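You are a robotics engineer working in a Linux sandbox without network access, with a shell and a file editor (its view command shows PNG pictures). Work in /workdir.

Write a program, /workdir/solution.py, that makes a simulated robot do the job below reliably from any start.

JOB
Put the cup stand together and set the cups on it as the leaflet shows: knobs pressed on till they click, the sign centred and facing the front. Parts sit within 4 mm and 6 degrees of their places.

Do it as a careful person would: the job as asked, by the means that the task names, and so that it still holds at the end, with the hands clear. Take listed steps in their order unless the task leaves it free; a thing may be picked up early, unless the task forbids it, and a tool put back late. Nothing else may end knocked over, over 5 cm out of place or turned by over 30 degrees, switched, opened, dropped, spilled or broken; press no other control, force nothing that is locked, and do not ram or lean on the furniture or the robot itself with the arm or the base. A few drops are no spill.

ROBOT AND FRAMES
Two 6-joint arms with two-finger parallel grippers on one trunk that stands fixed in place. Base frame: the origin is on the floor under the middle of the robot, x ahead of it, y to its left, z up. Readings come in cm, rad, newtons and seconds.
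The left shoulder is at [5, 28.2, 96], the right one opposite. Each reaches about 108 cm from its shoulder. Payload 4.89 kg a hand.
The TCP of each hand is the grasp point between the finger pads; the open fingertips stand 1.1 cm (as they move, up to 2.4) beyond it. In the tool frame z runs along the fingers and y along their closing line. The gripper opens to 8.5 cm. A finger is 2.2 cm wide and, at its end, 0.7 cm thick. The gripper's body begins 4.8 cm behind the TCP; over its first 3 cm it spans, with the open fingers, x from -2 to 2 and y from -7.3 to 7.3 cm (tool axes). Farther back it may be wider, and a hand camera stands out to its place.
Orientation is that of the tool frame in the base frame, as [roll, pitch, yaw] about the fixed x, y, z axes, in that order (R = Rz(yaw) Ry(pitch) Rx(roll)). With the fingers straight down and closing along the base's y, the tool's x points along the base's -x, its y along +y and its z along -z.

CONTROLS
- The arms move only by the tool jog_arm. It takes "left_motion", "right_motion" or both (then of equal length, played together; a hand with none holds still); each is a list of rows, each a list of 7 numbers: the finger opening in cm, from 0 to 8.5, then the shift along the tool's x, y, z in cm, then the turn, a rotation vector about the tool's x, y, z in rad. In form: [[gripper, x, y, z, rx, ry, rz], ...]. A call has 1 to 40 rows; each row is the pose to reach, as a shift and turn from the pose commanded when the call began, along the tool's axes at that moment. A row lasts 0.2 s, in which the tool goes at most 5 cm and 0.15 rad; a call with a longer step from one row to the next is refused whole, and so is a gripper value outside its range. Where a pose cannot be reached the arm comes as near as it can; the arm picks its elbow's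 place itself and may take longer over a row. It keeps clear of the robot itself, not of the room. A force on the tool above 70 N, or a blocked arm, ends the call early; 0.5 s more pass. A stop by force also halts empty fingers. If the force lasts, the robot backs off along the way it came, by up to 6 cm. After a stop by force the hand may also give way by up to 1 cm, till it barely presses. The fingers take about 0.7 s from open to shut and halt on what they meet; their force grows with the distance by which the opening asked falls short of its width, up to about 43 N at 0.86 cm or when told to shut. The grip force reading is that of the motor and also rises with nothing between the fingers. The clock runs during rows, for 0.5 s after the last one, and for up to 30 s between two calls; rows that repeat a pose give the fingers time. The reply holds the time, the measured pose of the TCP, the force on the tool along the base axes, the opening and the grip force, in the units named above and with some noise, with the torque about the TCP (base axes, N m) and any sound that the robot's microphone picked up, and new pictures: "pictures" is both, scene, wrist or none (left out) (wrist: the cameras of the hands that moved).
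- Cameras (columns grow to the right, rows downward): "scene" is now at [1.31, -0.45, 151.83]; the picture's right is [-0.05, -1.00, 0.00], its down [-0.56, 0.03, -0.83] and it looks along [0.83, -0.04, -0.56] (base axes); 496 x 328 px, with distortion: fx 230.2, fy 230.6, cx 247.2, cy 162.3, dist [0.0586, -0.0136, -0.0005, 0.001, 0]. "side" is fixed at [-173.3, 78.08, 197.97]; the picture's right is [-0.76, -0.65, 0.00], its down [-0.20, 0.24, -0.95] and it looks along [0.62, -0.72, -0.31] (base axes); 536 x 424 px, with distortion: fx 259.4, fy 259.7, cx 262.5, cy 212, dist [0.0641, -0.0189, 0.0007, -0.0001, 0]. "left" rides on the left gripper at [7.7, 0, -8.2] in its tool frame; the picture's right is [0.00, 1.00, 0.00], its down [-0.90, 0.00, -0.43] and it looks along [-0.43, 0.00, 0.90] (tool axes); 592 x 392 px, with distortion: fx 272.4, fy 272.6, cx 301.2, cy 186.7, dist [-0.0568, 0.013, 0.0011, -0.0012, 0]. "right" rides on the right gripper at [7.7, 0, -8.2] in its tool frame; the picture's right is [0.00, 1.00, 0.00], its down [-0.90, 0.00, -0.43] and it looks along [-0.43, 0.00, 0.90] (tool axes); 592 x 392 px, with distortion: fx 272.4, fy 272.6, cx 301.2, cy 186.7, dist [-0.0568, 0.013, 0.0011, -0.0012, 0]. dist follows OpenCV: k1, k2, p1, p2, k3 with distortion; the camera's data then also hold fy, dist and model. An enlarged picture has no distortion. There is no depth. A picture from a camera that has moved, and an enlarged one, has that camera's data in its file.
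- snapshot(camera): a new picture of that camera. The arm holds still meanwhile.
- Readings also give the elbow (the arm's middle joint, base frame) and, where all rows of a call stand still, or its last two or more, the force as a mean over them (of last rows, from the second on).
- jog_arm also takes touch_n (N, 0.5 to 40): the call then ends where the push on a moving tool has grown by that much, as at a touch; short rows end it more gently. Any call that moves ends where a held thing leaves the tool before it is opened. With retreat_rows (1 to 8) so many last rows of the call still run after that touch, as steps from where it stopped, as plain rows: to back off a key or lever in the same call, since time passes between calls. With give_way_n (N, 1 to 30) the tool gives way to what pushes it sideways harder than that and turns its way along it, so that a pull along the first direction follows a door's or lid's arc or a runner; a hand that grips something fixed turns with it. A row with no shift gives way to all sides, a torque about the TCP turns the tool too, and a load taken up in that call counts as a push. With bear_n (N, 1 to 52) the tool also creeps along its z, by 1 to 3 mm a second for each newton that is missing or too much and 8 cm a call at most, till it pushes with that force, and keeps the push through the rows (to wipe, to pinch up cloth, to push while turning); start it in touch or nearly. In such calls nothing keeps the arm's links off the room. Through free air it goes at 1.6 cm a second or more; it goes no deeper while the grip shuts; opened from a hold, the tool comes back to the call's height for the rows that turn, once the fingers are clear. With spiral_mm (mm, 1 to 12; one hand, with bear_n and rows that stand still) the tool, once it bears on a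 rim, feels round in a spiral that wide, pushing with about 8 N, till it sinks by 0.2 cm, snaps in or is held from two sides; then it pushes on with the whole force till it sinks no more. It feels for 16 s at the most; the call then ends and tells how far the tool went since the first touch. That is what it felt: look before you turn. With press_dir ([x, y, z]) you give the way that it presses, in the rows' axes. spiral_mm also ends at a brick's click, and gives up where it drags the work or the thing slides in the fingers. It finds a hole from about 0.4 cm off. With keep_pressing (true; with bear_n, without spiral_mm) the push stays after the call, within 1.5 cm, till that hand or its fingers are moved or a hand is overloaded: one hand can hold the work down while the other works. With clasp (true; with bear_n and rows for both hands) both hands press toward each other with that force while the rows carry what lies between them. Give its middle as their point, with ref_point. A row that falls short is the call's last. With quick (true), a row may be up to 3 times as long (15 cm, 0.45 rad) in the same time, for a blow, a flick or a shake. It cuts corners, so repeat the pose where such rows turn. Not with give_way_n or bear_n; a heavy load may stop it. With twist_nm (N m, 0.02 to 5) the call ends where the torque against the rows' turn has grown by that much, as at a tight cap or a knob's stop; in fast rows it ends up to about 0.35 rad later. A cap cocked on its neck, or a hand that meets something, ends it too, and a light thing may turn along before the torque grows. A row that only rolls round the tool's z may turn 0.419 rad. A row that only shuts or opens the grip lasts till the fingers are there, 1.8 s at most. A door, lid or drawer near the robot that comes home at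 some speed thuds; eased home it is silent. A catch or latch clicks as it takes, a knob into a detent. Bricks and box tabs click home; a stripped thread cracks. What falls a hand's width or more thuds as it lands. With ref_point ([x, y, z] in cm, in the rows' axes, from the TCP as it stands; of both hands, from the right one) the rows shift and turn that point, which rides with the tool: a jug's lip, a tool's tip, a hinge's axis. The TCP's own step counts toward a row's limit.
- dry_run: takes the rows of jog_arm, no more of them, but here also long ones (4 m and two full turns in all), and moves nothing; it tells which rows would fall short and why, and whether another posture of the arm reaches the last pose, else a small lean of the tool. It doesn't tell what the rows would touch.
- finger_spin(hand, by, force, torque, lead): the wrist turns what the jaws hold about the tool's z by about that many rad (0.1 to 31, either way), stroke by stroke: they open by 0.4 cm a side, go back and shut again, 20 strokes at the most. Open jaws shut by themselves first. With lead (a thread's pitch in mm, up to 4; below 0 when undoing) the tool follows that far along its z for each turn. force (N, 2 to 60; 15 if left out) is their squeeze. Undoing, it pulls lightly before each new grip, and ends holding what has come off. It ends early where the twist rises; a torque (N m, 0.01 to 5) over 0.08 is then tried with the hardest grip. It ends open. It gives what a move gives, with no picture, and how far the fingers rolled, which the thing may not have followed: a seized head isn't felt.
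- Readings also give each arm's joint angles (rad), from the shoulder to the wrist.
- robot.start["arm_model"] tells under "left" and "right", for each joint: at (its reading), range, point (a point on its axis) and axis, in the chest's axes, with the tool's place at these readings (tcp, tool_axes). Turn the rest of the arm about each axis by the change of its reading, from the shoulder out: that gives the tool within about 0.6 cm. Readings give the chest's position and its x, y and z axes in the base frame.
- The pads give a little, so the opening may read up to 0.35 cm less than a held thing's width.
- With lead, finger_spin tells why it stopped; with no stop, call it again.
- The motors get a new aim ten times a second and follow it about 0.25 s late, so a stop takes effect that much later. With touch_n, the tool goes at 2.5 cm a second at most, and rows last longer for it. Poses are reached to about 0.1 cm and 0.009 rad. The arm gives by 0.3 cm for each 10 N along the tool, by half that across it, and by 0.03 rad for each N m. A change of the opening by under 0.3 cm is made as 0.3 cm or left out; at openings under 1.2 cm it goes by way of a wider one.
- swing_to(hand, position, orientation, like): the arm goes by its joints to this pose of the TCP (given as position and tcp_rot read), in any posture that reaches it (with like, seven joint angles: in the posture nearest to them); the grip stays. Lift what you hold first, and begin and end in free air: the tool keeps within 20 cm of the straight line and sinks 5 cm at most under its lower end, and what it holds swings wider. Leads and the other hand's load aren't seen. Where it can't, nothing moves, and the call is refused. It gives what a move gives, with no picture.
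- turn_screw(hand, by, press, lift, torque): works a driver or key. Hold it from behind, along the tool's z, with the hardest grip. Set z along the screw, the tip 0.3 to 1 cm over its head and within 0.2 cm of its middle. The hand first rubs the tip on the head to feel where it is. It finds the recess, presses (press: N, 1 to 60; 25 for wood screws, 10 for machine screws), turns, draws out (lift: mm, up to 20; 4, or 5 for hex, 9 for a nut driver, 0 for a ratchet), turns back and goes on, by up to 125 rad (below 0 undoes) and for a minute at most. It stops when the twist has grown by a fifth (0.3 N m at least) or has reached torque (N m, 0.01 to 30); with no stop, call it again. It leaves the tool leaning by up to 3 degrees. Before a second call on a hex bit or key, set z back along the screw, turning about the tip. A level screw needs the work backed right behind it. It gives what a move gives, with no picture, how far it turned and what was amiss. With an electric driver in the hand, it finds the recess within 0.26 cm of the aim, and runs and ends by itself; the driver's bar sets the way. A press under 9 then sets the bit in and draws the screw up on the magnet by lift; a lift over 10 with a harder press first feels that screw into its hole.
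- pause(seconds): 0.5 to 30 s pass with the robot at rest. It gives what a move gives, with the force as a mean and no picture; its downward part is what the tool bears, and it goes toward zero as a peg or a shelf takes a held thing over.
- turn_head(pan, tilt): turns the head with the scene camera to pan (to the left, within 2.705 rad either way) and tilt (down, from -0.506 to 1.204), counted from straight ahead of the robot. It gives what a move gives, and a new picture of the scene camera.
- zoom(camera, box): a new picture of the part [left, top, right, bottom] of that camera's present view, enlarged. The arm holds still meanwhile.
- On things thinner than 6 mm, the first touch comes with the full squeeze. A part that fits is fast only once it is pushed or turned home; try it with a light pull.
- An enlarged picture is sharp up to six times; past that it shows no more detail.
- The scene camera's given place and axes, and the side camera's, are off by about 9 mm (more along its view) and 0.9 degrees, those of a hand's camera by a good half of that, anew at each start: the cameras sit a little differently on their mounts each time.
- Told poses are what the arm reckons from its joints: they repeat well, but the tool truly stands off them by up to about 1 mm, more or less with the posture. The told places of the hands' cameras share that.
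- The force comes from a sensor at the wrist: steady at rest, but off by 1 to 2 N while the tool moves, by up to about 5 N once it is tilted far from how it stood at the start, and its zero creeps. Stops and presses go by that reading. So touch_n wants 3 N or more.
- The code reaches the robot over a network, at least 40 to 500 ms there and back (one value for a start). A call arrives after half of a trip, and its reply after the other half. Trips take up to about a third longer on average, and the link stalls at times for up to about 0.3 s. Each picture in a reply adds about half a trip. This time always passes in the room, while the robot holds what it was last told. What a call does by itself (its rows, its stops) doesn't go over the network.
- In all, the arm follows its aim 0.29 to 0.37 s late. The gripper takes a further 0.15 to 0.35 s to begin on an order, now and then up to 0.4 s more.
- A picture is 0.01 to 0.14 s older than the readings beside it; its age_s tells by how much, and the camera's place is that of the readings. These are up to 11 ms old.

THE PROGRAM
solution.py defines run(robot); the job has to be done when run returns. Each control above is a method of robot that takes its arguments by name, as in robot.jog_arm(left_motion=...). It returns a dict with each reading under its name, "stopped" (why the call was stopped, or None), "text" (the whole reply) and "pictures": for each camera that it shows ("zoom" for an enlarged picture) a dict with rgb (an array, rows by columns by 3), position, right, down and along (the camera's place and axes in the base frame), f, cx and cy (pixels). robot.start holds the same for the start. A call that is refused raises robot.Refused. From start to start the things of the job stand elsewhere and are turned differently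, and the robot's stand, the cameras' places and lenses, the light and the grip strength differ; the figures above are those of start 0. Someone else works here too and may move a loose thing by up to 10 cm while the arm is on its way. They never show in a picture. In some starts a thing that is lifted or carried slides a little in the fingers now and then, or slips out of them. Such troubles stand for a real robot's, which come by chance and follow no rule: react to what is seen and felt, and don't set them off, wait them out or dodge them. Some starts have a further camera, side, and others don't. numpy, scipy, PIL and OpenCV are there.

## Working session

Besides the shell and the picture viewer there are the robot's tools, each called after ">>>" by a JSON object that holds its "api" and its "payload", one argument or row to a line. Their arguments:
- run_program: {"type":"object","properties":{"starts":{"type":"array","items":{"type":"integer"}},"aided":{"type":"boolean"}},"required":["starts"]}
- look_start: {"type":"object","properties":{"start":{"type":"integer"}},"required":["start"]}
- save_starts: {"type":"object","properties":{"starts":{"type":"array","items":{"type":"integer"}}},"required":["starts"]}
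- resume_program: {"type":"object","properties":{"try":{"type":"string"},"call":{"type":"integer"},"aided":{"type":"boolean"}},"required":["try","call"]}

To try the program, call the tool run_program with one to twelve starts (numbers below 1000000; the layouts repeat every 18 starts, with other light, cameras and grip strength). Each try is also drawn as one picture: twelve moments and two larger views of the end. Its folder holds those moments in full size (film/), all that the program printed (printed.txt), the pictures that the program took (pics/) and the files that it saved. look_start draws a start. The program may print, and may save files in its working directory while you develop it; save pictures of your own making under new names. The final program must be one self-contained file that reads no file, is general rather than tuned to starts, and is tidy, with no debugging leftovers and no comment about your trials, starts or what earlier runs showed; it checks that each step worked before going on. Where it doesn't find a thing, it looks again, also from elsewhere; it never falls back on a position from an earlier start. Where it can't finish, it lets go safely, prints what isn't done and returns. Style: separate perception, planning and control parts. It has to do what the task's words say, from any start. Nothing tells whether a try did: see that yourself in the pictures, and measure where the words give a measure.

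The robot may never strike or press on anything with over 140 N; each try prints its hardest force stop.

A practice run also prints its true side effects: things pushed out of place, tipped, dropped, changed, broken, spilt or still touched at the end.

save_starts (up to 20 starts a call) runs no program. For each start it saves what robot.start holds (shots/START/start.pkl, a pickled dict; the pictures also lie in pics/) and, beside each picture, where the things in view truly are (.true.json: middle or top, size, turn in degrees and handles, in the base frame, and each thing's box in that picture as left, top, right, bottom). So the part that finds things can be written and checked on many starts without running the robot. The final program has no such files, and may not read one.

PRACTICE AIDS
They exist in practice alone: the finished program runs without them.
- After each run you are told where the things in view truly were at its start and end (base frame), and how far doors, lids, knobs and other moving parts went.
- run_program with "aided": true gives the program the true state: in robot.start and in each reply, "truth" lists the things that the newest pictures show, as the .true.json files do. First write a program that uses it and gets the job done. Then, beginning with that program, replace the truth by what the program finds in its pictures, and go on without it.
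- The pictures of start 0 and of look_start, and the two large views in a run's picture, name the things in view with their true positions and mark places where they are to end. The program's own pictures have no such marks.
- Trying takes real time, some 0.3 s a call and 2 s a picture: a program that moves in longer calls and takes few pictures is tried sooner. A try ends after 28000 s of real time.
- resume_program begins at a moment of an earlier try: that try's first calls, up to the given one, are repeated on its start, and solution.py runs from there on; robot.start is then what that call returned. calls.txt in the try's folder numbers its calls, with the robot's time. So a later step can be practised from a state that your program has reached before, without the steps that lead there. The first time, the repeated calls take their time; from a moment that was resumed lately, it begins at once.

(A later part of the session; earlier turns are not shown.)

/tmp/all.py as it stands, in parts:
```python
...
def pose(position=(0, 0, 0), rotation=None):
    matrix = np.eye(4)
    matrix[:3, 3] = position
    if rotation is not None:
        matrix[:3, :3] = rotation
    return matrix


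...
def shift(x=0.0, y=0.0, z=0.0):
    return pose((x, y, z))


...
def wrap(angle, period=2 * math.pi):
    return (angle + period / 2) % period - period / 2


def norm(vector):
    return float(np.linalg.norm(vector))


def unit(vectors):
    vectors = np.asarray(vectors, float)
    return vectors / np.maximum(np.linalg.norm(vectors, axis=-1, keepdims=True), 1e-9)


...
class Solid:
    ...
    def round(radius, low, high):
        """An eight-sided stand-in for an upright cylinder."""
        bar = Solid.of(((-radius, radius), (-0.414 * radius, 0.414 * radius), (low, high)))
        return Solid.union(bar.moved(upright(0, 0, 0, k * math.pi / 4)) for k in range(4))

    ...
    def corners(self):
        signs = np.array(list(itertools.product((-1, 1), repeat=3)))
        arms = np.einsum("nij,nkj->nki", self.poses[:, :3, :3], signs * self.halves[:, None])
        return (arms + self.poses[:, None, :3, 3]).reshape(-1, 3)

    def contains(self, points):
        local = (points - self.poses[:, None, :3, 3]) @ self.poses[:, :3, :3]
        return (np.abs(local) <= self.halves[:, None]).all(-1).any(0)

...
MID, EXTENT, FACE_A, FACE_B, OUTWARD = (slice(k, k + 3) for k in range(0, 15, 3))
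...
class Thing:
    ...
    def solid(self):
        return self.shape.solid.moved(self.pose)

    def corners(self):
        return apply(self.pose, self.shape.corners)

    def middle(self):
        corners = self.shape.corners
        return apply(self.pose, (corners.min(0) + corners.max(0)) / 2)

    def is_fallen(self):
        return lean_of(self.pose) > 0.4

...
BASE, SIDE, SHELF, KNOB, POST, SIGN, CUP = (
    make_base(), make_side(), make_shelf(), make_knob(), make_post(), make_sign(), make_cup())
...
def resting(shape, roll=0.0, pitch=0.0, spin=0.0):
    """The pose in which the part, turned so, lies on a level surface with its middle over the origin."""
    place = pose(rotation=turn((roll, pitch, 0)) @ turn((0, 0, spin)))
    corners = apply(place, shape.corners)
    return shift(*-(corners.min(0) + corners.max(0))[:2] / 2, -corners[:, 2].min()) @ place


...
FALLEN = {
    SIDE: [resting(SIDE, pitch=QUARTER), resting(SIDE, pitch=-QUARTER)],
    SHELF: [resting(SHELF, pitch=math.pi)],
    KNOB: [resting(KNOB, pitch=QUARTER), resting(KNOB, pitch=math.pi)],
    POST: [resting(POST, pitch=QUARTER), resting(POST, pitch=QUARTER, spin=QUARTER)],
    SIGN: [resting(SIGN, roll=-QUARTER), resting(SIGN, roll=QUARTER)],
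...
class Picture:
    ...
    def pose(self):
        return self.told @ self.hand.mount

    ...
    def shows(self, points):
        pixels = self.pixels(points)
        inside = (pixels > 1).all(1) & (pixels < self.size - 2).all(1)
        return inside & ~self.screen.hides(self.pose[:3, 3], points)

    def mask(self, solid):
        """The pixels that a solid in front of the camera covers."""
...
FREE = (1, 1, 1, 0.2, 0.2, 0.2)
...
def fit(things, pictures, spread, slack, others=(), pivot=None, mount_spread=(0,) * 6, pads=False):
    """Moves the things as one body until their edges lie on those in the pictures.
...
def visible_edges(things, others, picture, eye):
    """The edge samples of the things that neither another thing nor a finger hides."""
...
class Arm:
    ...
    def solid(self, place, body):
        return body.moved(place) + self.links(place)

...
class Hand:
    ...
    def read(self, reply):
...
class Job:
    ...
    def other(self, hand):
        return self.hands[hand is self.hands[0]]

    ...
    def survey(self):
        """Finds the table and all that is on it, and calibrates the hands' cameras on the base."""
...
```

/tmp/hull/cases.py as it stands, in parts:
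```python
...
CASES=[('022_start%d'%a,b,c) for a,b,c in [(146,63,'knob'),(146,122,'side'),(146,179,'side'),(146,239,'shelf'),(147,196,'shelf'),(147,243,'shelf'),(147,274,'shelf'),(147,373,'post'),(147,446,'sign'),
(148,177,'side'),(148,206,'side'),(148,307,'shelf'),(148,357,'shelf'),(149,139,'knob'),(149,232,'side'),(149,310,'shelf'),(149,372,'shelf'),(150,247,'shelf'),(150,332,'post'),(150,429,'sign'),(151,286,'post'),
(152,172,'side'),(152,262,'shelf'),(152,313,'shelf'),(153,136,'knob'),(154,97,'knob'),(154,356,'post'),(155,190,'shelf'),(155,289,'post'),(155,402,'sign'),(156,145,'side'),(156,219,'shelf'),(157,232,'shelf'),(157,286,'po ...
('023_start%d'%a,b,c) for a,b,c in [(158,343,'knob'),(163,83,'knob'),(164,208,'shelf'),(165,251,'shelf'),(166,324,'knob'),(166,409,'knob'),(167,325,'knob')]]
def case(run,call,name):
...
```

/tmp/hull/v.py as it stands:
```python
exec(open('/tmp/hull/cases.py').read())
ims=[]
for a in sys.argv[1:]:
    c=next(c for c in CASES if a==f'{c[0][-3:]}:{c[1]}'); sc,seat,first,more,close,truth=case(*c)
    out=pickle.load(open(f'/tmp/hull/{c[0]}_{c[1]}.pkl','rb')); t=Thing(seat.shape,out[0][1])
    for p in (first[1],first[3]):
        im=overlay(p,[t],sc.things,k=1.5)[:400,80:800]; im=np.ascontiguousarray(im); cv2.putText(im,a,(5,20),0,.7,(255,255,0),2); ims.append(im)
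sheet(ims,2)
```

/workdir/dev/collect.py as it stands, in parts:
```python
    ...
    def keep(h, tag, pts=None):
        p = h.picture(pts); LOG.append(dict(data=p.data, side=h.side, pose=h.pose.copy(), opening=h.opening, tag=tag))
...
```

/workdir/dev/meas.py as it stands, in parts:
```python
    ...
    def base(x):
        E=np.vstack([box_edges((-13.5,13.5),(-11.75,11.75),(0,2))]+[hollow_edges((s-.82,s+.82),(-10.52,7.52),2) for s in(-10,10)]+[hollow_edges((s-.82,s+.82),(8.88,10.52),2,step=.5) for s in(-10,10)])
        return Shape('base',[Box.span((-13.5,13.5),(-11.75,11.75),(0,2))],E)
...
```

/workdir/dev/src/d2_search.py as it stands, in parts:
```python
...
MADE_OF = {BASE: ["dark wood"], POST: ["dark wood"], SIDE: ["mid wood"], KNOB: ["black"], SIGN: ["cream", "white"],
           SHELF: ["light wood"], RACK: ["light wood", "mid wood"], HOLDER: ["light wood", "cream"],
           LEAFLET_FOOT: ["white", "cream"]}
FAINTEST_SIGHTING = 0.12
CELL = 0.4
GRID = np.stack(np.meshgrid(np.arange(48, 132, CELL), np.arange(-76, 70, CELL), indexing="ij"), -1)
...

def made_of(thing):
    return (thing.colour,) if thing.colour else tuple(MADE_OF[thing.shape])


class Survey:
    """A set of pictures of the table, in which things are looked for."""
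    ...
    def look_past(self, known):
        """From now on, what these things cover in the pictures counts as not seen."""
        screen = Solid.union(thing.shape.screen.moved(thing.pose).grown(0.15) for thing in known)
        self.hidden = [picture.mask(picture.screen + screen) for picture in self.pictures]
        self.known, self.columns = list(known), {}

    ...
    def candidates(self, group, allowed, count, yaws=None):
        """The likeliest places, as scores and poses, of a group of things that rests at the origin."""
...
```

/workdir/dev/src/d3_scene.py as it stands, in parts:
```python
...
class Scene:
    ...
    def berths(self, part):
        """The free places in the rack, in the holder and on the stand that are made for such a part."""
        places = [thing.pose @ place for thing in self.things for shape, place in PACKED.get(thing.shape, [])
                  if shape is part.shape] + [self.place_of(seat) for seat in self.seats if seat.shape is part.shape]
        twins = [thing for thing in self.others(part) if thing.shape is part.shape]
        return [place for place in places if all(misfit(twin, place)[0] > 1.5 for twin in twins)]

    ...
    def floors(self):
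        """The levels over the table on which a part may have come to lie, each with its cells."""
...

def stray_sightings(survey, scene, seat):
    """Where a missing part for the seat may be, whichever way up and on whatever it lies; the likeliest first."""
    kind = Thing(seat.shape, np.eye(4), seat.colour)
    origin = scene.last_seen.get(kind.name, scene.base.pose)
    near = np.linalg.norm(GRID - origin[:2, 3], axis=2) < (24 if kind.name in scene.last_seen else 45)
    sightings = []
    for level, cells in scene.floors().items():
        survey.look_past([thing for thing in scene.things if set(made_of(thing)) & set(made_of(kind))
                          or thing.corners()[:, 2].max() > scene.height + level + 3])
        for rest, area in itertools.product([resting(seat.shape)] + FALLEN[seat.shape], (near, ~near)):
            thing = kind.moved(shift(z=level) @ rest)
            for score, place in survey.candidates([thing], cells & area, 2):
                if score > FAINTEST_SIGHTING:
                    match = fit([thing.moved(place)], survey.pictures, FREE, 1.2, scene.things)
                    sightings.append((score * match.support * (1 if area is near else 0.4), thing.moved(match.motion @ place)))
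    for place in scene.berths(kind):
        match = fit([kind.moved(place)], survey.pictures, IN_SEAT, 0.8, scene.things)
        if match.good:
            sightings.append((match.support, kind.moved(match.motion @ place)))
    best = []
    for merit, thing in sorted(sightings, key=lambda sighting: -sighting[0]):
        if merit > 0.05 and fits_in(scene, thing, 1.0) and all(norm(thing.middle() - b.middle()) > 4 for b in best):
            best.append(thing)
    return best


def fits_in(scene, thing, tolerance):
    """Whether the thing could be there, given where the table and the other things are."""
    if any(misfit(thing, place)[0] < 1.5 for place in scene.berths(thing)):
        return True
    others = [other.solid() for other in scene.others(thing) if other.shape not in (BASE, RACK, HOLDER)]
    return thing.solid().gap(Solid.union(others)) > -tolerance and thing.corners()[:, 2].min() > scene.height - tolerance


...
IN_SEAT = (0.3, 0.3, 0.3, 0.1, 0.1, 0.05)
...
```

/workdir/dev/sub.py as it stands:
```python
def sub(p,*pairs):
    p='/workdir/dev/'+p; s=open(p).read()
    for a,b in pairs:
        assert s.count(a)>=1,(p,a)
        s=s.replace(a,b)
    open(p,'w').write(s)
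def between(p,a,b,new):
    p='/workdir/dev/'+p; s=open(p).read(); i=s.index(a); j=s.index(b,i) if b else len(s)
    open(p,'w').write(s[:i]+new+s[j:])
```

View /tmp/s.png

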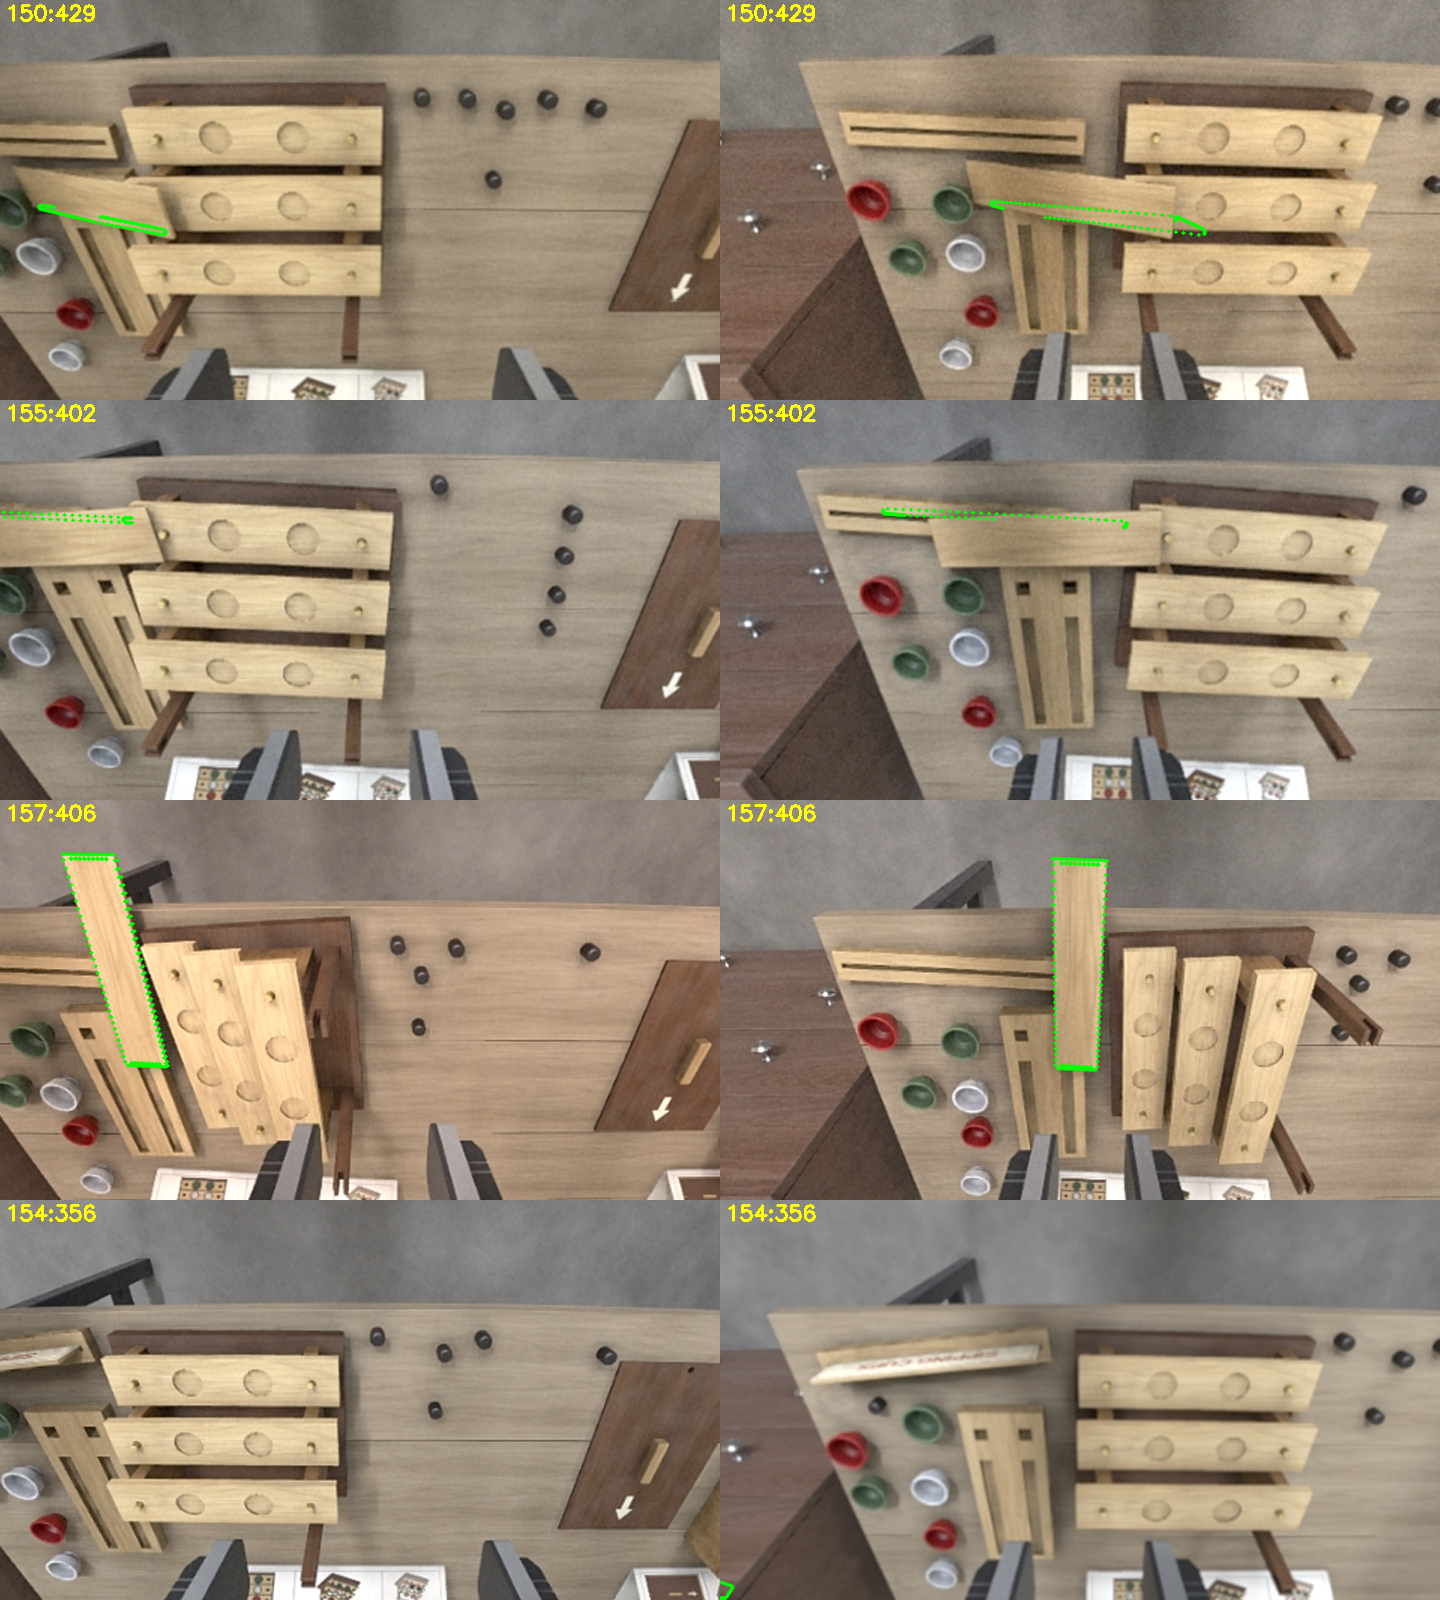

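```bash
cd /workdir/dev && cat > src/d2b_swarm.py <<'E'


# ---- Finding a long part that leans on something: a swarm of poses creeps toward edges that nothing accounts for ----

DIRECTIONS = 12
# For each round: how many poses go on, how many steps they take, how near an edge counts (pixels), and the step.
SWARM_ROUNDS = ((30000, 0, 10, 0), (2000, 8, 8, 1.5), (600, 20, 5, 1.0), (200, 40, 3, 0.5), (100, 40, 2, 0.25))


def direction_of(angles):
    return np.round(angles / math.pi * DIRECTIONS).astype(int) % DIRECTIONS


def new_edge_distances(picture, known):
    """For each direction and pixel, how far off the nearest edge is that is not one of the known things."""
    across, down = (4 * cv2.Sobel(picture.smooth, cv2.CV_32F, *order) for order in ((1, 0), (0, 1)))
    edges = (cv2.Canny(across.astype(np.int16), down.astype(np.int16), 50, 110, L2gradient=True) > 0) & ~picture.mask(picture.screen)
    sine, cosine = (cv2.GaussianBlur(image.sum(2), (0, 0), 1.5) for image in (-2 * across * down, down ** 2 - across ** 2))
    found = direction_of(np.arctan2(sine, cosine) / 2)
    rows = visible_edges(known, [], picture, picture.pose[:3, 3])
    strokes = np.stack([picture.pixels(rows[:, MID] + end * rows[:, EXTENT]) for end in (-1.3, 1.3)], 1)
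    expected = direction_of(np.arctan2(*(strokes[:, 1] - strokes[:, 0]).T[::-1]))
    distances = []
    for direction in range(DIRECTIONS):
        alike = np.abs(wrap(np.arange(DIRECTIONS) - direction, DIRECTIONS)) <= 1
        old = cv2.polylines(np.zeros(edges.shape, np.uint8), strokes[alike[expected]].round().astype(np.int32), False, 1, 4)
        _, labels, sizes, _ = cv2.connectedComponentsWithStats((edges & alike[found] & (old == 0)).astype(np.uint8))
        long = (labels > 0) & (sizes[labels, cv2.CC_STAT_AREA] >= 6)
        distances.append(cv2.distanceTransform((~long).astype(np.uint8), cv2.DIST_L2, 3))
    return np.array(distances)


class Swarm:
    """Many poses of one kind of part, each as its middle and its rotation."""

    def __init__(self, survey, known, kind, allowed):
        self.survey, self.kind, self.allowed, self.random = survey, kind, allowed, np.random.default_rng(0)
        self.distances = [new_edge_distances(picture, known) for picture in survey.pictures]
        self.chances = [cv2.GaussianBlur(sum(chance[name] for name in made_of(kind, True)), (0, 0), 1.5) for chance in survey.chances]
        shape = kind.shape
        rims = shape.edges[(shape.edges[:, FACE_A] * shape.edges[:, FACE_B]).sum(1) < 0.9]
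        lengths = np.cumsum(np.linalg.norm(rims[:, EXTENT], axis=1))
        self.rims = rims[np.searchsorted(lengths, (np.arange(64) + 0.5) / 64 * lengths[-1])]
        inner = self.random.uniform(shape.corners.min(0), shape.corners.max(0), (60, 3))
        self.points = np.vstack([self.rims[:, MID], self.rims[:, MID] + unit(self.rims[:, EXTENT]),
                                 inner[shape.solid.contains(inner)][:20]]) - kind.middle()
        self.rests = np.array([rest[:3, :3] for rest in [np.eye(4)] * (shape is SHELF) + FALLEN[shape]])

    def score(self, middles, rotations, width):
        """How well the outline lies on new edges and the inside on the right material, and how level the part is."""
        count = len(self.rims)
        points = self.points @ rotations.transpose(0, 2, 1) + middles[:, None]
        on_edges = outline = on_material = inside = 0
        for picture, distances, chance in zip(self.survey.pictures, self.distances, self.chances):
            pixels = picture.pixels(points.reshape(-1, 3)).reshape(len(points), -1, 2)
            shown = ((pixels > 0) & (pixels < picture.size - 1)).all(2)
            column, row = np.moveaxis(pixels.round().astype(int) * shown[..., None], -1, 0)
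            sight = (picture.pose[:3, 3] - middles)[:, None] @ rotations - self.points[:count]
            outer = ((sight * self.rims[:, FACE_A]).sum(2) * (sight * self.rims[:, FACE_B]).sum(2) < 0) & shown[:, :count]
            way = pixels[:, count:2 * count] - pixels[:, :count]
            off = distances[direction_of(np.arctan2(way[..., 1], way[..., 0])), row[:, :count], column[:, :count]]
            on_edges, outline = on_edges + (outer / (1 + (off / width) ** 2)).sum(1), outline + outer.sum(1)
            on_material += (chance[row, column] * shown)[:, 2 * count:].sum(1)
            inside += shown[:, 2 * count:].sum(1)
        cells = np.clip(((middles[:, :2] - GRID[0, 0]) / CELL).astype(int), 0, np.array(GRID.shape[:2]) - 1)
        possible = self.allowed[tuple(cells.T)] & (points[:, :count, 2].min(1) > self.survey.height - 1)
        level = (rotations[:, 2] @ self.rests[:, 2].T).max(1)
        return on_edges / (outline + 20) * (0.1 + on_material / (inside + 10)) * level * possible

    def search(self, origin):
        """The poses in which the swarm ends that sets out round the origin, as scores and things, the best first."""
        random, count = self.random, SWARM_ROUNDS[0][0]
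        rotations = Rotation.from_euler("xyz", random.normal(0, (0.25, 0.25, 9), (count, 3))).as_matrix() @ random.choice(self.rests, count)
        heights = self.survey.height + random.exponential(2.5, count) - (self.points @ rotations[:, 2].T).min(0)
        middles = np.column_stack([random.normal(origin[:2], 12, (count, 2)), heights])
        levers = [np.linalg.norm(np.delete(self.points, axis, 1), axis=1).max() for axis in range(3)]
        scores = np.zeros(count)
        for count, steps, width, step in SWARM_ROUNDS:
            best = np.argsort(-scores)[:count]
            middles, rotations = middles[best], rotations[best]
            scores = np.concatenate([self.score(middles[k:k + 2000], rotations[k:k + 2000], width) for k in range(0, count, 2000)])
            for _ in range(steps):
                moves = random.normal(0, step, (count, 6)) * random.integers(2, size=(count, 6))
                moved = middles + (rotations @ moves[:, :3, None])[..., 0]
                turned = rotations @ Rotation.from_rotvec(moves[:, 3:] / levers).as_matrix()
                tried = self.score(moved, turned, width)
                better = tried > scores
                middles[better], rotations[better], scores[better] = moved[better], turned[better], tried[better]
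        return [(scores[k], self.kind.moved(pose(middles[k], rotations[k]) @ shift(*-self.kind.middle()))) for k in np.argsort(-scores)]
E
mv src/d2b_swarm.py src/d2z_swarm.py; ls src
python - <<'E'
exec(open('/workdir/dev/sub.py').read())
sub('src/d2_search.py',('''def made_of(thing):
    return (thing.colour,) if thing.colour else tuple(MADE_OF[thing.shape])''','''def made_of(thing, fallen=False):
    """The materials that the thing shows.  The sign's back, which comes up when it falls, is plain wood."""
    if thing.shape is SIGN and (fallen or thing.is_fallen()):
        return (*MADE_OF[SIGN], "light wood")
    return (thing.colour,) if thing.colour else tuple(MADE_OF[thing.shape])'''))
between('src/d3_scene.py','def stray_sightings','def fits_in','''def distinct(sightings, gap):
    """Of scores and things, the best first, those that are not near a better one."""
    kept = []
    for score, thing in sorted(sightings, key=lambda sighting: -sighting[0]):
        if all(norm(thing.middle() - other.middle()) > gap for _, other in kept):
            kept.append((score, thing))
    return kept


def level_guesses(survey, scene, kind, near):
    """Scores and poses of such a part lying level, whichever way up and on whatever floor."""
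    for level, cells in scene.floors().items():
        survey.look_past([thing for thing in scene.things if set(made_of(thing)) & set(made_of(kind))
                          or thing.corners()[:, 2].max() > scene.height + level + 3])
        for rest, area in itertools.product([resting(kind.shape)] + FALLEN[kind.shape], (near, ~near)):
            thing = kind.moved(shift(z=level) @ rest)
            for score, place in survey.candidates([thing], cells & area, 2):
                if score > FAINTEST_SIGHTING:
                    yield score * (1 if area is near else 0.4), thing.moved(place)


def stray_sightings(survey, scene, seat):
    """Where a missing part for the seat may be; the likeliest first."""
    kind = Thing(seat.shape, np.eye(4), seat.colour)
    origin = kind.moved(scene.last_seen.get(kind.name, scene.base.pose)).middle()
    near = np.linalg.norm(GRID - origin[:2], axis=2) < (24 if kind.name in scene.last_seen else 45)
    guesses, sightings = list(level_guesses(survey, scene, kind, near)), []
    if seat.shape.symmetry <= 2:
        allowed = (scene.bare & near).astype(np.uint8)
        guesses += distinct(Swarm(survey, scene.things, kind, cv2.dilate(allowed, np.ones((9, 9))) > 0).search(origin), 1.5)[:6]
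    for score, thing in guesses:
        match = fit([thing], survey.pictures, FREE, 1.2, scene.things)
        sightings.append((score * match.support, thing.moved(match.motion)))
    for place in scene.berths(kind):
        match = fit([kind.moved(place)], survey.pictures, IN_SEAT, 0.8, scene.things)
        if match.good:
            sightings.append((match.support, kind.moved(match.motion @ place)))
    return [thing for _, thing in distinct([entry for entry in sightings if entry[0] > 0.05 and fits_in(scene, entry[1], 1.0)], 4)]


''')
E
cat > /tmp/hull/t1.py <<'E'
exec(open('/tmp/hull/cases.py').read())
import multiprocessing as mp,os
cv2.setNumThreads(1)
def one(c):
    sc,seat,first,more,close,truth=case(*c)
    if os.environ.get('MORE'): first=first+more
    t1=time.time(); out=stray_sightings(Survey(first,sc.height),sc,seat)[:3]; t2=time.time()
    s=f'{c[0][-3:]}:{c[1]} {c[2]} {t2-t1:.0f}s '
    for t in out:
        m=fit([t],first,FREE,.2,sc.things)
        s+=f' | {m.support:.2f}'+(f' d{norm(t.middle()-Thing(t.shape,truth).middle()):.1f}' if truth is not None else f' {t.middle().round()}')
    pickle.dump([(0,t.pose) for t in out],open(f'/tmp/hull/{c[0]}_{c[1]}.pkl','wb'))
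    return s
with mp.Pool(2) as p:
    for o in p.imap(one,[c for c in CASES if (len(sys.argv)<2 and c[2]!='knob' or f'{c[0][-3:]}:{c[1]}' in sys.argv)]): print(o,flush=True)
E
OMP_NUM_THREADS=1 OPENBLAS_NUM_THREADS=1 timeout 575 python /tmp/hull/t1.py
```

```text
a_geometry.py
b_parts.py
c_picture.py
d1_fit.py
d2_search.py
d2z_swarm.py
d3_scene.py
e_arm.py
f1_grips.py
f2_views.py
g_control.py
h_job.py
146:122 side 26s  | 0.84 d0.2 | 0.54 d12.0 | 0.38 d6.6
146:179 side 26s  | 0.90 d0.2 | 0.38 d6.3 | 0.40 d10.4
146:239 shelf 18s  | 0.97 [ 62. -15.  74.] | 0.55 [65. -2. 75.] | 0.30 [ 60. -30.  74.]
147:196 shelf 20s  | 0.85 d0.5 | 0.50 d14.1 | 0.34 d14.9
147:243 shelf 21s  | 0.85 d0.5
147:274 shelf 22s  | 0.87 d0.4 | 0.46 d13.7 | 0.36 d6.9
147:373 post 29s  | 0.85 d0.2 | 0.79 d27.3 | 0.74 d72.5
147:446 sign 32s  | 0.67 [ 65. -30.  76.] | 0.93 [ 73. -16.  78.] | 0.74 [ 75. -18.  74.]
148:177 side 26s  | 0.84 d0.1 | 0.49 d6.8 | 0.39 d6.4
148:206 side 25s  | 0.86 d0.0 | 0.47 d6.7 | 0.44 d11.9
148:307 shelf 22s  | 0.78 d0.1 | 0.50 d15.2 | 0.33 d12.2
148:357 shelf 23s  | 0.92 d0.1 | 0.69 d5.6 | 0.54 d8.8
149:232 side 26s  | 0.90 d0.1 | 0.43 d6.4 | 0.41 d5.7
149:310 shelf 21s  | 0.89 d0.1 | 0.31 d12.5 | 0.34 d4.8
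149:372 shelf 23s  | 0.80 d0.1
150:247 shelf 22s  | 0.90 d0.5 | 0.52 d14.1
150:332 post 27s  | 0.59 d3.8 | 0.84 d24.5 | 0.56 d20.2
150:429 sign 33s  | 0.64 [ 67. -34.  76.] | 0.75 [ 75. -23.  74.] | 0.76 [ 73. -25.  78.]
151:286 post 29s  | 0.81 [68. -8. 74.] | 0.57 [97. 50. 74.] | 0.59 [80. 41. 73.]
152:172 side 26s  | 0.83 d0.3 | 0.44 d7.1 | 0.41 d10.3
152:262 shelf 19s  | 0.87 d0.6 | 0.34 d11.4 | 0.34 d5.2
152:313 shelf 20s  | 0.85 d0.6 | 0.47 d14.6 | 0.30 d7.0
154:356 post 28s  | 0.81 [67. -7. 75.] | 0.72 [ 67. -11.  75.] | 0.56 [97. 50. 74.]
155:190 shelf 19s  | 0.84 d0.2 | 0.43 d14.1 | 0.27 d14.2
155:289 post 28s  | 0.88 d0.2 | 0.69 d30.9 | 0.54 d31.3
155:402 sign 32s  | 0.64 [ 67. -16.  77.] | 0.77 [ 83. -22.  76.] | 0.78 [78. -4. 86.]
156:145 side 27s  | 0.88 d0.1 | 0.44 d6.6 | 0.43 d7.2
156:219 shelf 23s  | 0.82 d13.9 | 0.59 d9.7 | 0.53 d0.8
157:232 shelf 20s  | 0.88 d0.5 | 0.51 d14.0 | 0.51 d14.7
157:286 post 28s  | 0.88 d0.1 | 0.81 d14.9 | 0.75 d11.5
157:406 sign 32s  | 0.62 [ 70. -36.  76.] | 0.75 [ 71. -20.  75.] | 0.75 [ 88. -27.  75.]
164:208 shelf 21s  | 0.75 d0.8 | 0.58 d12.1
165:251 shelf 18s  | 0.85 d0.6 | 0.37 d7.7
```

```bash
cd /workdir/dev && python - <<'E'
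exec(open('/workdir/dev/sub.py').read())
sub('src/d3_scene.py',('set(made_of(thing)) & set(made_of(kind))\n','set(made_of(thing)) & set(made_of(kind, True))\n'))
sub('src/d2z_swarm.py',('''        return on_edges / (outline + 20) * (0.1 + on_material / (inside + 10)) * level * possible''','''        return 1.5 * on_edges / (outline + 20) * (0.1 + on_material / (inside + 10)) * level ** 2 * possible'''))
E
cat > /tmp/hull/t2.py <<'E'
exec(open('/tmp/hull/cases.py').read())
import multiprocessing as mp,os
cv2.setNumThreads(1)
def one(a):
    c=next(c for c in CASES if a==f'{c[0][-3:]}:{c[1]}'); scene,seat,first,more,close,truth=case(*c)
    if os.environ.get('MORE'): first=first+more
    survey=Survey(first,scene.height); kind=Thing(seat.shape,np.eye(4))
    origin = kind.moved(scene.last_seen.get(kind.name, scene.base.pose)).middle()
    near = np.linalg.norm(GRID - origin[:2], axis=2) < 24
    sw=Swarm(survey, scene.things, kind, cv2.dilate((scene.bare & near).astype(np.uint8), np.ones((9, 9))) > 0)
    s=f'{a} {c[2]} origin {origin}\n'; keep=[]
    for tag,gs in (('flat',distinct(level_guesses(survey,scene,kind,near),1)[:3]),('swarm',distinct(sw.search(origin),1.5)[:4])):
        for score,t in gs:
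            m=fit([t],first,FREE,1.2,scene.things); t=t.moved(m.motion); keep.append((score,t.pose)) if tag=='swarm' else 0
            s+=f'   {tag} {score:.2f} sup {m.support:.2f}/{m.weakest:.2f} sw {sw.score(t.middle()[None],t.pose[None,:3,:3],1.5)[0]:.2f} {t.middle().round(1)} {t.pose[2,:3]} {fits_in(scene,t,1.0)}\n'
    pickle.dump(keep,open(f'/tmp/hull/{c[0]}_{c[1]}.pkl','wb'))
    return s
with mp.Pool(2) as p:
    for o in p.imap(one,sys.argv[1:]): print(o,end='',flush=True)
E
OMP_NUM_THREADS=1 OPENBLAS_NUM_THREADS=1 timeout 575 python /tmp/hull/t2.py 147:446 150:429 155:402 157:406 156:219 150:332;  python /tmp/hull/v.py 150:429 155:402
```

```text
147:446 sign origin [ 76.2  -13.54  99.44]
   flat 0.28 sup 0.63/0.41 sw 0.48 [ 75.1 -18.3  73.5] [-0.01 -0.99 -0.11] True
   flat 0.26 sup 0.45/0.35 sw 0.17 [ 83.5 -11.9  73.6] [-0.05 -1.    0.06] True
   flat 0.24 sup 0.73/0.44 sw 0.66 [ 73.  -16.7  77. ] [ 0.06 -1.   -0.01] True
   swarm 0.95 sup 0.93/0.85 sw 0.97 [ 72.5 -16.2  77.9] [0.24 0.97 0.02] True
   swarm 0.87 sup 0.93/0.85 sw 0.97 [ 72.5 -16.2  77.8] [0.24 0.97 0.02] True
   swarm 0.81 sup 0.85/0.38 sw 0.80 [ 73.  -15.8  76.7] [0.14 0.99 0.05] False
   swarm 0.78 sup 0.71/0.52 sw 0.70 [ 72.4 -13.5  78. ] [-0.02  1.    0.03] False
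150:429 sign origin [ 75.54 -18.16  99.54]
   flat 0.34 sup 0.47/0.27 sw 0.35 [ 72.4 -15.2  82.3] [ 0.03 -1.    0.05] True
   flat 0.29 sup 0.68/0.49 sw 0.42 [ 75.  -22.9  73.5] [ 0.01 -1.    0.03] True
   flat 0.28 sup 0.45/0.40 sw 0.00 [ 84.7 -17.3  73.6] [-0.1  -0.99  0.08] False
   swarm 0.64 sup 0.76/0.71 sw 0.43 [ 74.  -22.1  76.4] [-0.19  0.98 -0.07] False
   swarm 0.62 sup 0.72/0.53 sw 0.48 [ 74.7 -22.1  74.6] [-0.04 -1.   -0.01] False
   swarm 0.61 sup 0.91/0.88 sw 0.62 [ 72.6 -22.8  79.2] [-0.41  0.91  0.01] True
   swarm 0.61 sup 0.82/0.67 sw 0.54 [ 73.2 -22.4  78. ] [0.32 0.95 0.04] False
155:402 sign origin [ 69.82 -26.54  99.55]
   flat 0.58 sup 0.48/0.40 sw 0.43 [ 66.1 -37.1  73.6] [ 0.   -0.96  0.27] True
   flat 0.35 sup 0.53/0.41 sw 0.36 [ 69.2 -24.8  75.3] [-0.01 -1.    0.09] True
   flat 0.32 sup 0.43/0.23 sw 0.00 [ 69.4 -23.8  73.2] [ 0.04 -0.96 -0.29] False
   swarm 0.77 sup 0.72/0.53 sw 0.71 [ 66.6 -24.4  77.4] [-0.17 -0.98  0.01] True
   swarm 0.68 sup 0.52/0.32 sw 0.57 [ 83.5 -25.1  75.5] [-0.01 -1.    0.05] True
   swarm 0.67 sup 0.98/0.96 sw 0.66 [ 66.9 -24.3  76.6] [0.12 0.99 0.02] True
   swarm 0.65 sup 0.72/0.43 sw 0.59 [ 66.2 -24.7  78.3] [-0.08  1.    0.04] True
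157:406 sign origin [ 75.58 -12.57  99.51]
   flat 0.53 sup 0.61/0.53 sw 0.48 [ 71.3 -19.5  73.9] [-0.03 -1.    0.05] True
   flat 0.50 sup 0.52/0.21 sw 0.54 [ 74.9 -20.5  75.6] [ 0.07 -1.    0.03] True
   flat 0.34 sup 0.40/0.22 sw 0.21 [ 75.9 -17.2  75.5] [-0.07 -1.   -0.05] True
   swarm 0.88 sup 0.75/0.64 sw 0.85 [ 71.3 -20.4  75.4] [ 0.09 -1.    0.04] True
   swarm 0.71 sup 0.62/0.44 sw 0.54 [ 91.3 -25.7  75.2] [ 0.01  1.   -0.01] True
   swarm 0.67 sup 0.95/0.90 sw 0.82 [ 71.3 -20.4  75.4] [ 0.09  1.   -0.04] True
   swarm 0.67 sup 0.71/0.51 sw 0.50 [ 85.3 -25.8  75.1] [ 0.02 -0.98 -0.18] True
156:219 shelf origin [79.97 -7.85 90.73]
   flat 0.34 sup 0.44/0.19 sw 0.14 [ 82.6 -15.7  73.6] [-0.03  0.04  1.  ] True
   flat 0.34 sup 0.41/0.27 sw 0.37 [83.8 -7.7 76.2] [0.11 0.15 0.98] False
   flat 0.34 sup 0.52/0.45 sw 0.52 [ 76.8 -14.9  80.8] [ 0.06 -0.03  1.  ] False
   swarm 0.91 sup 0.83/0.54 sw 0.89 [79.  -7.3 83.3] [-0.26 -0.11 -0.96] True
   swarm 0.76 sup 0.90/0.82 sw 0.81 [79.3 -7.2 82.8] [-0.26 -0.34 -0.91] True
   swarm 0.71 sup 0.72/0.22 sw 0.67 [ 78.  -10.5  82.5] [ 0.26  0.11 -0.96] True
   swarm 0.65 sup 0.80/0.58 sw 0.81 [79.2 -7.2 83. ] [ 0.23  0.24 -0.94] True
150:332 post origin [ 76.22 -24.99 100.61]
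   flat 0.33 sup 0.56/0.47 sw 0.00 [ 72.1 -44.7  82.7] [0.   0.01 1.  ] True
   flat 0.32 sup 0.40/0.25 sw 0.00 [ 90.9 -33.   82.6] [-0.08  0.05  1.  ] True
   flat 0.25 sup 0.59/0.52 sw 0.00 [ 86.8 -16.2  74.1] [ 0.17  0.98 -0.13] False
   swarm 0.49 sup 0.57/0.29 sw 0.37 [62.6 -4.8 73.9] [-0.99  0.15  0.05] True
   swarm 0.48 sup 0.62/0.59 sw 0.29 [62.4 -6.9 74.2] [-0.99 -0.16 -0.02] True
   swarm 0.48 sup 0.48/0.21 sw 0.31 [62.1 -4.6 75.6] [-0.98  0.21 -0.02] True
   swarm 0.48 sup 0.49/0.28 sw 0.39 [61.8 -7.9 75.5] [ 0.16  0.99 -0.04] True
```

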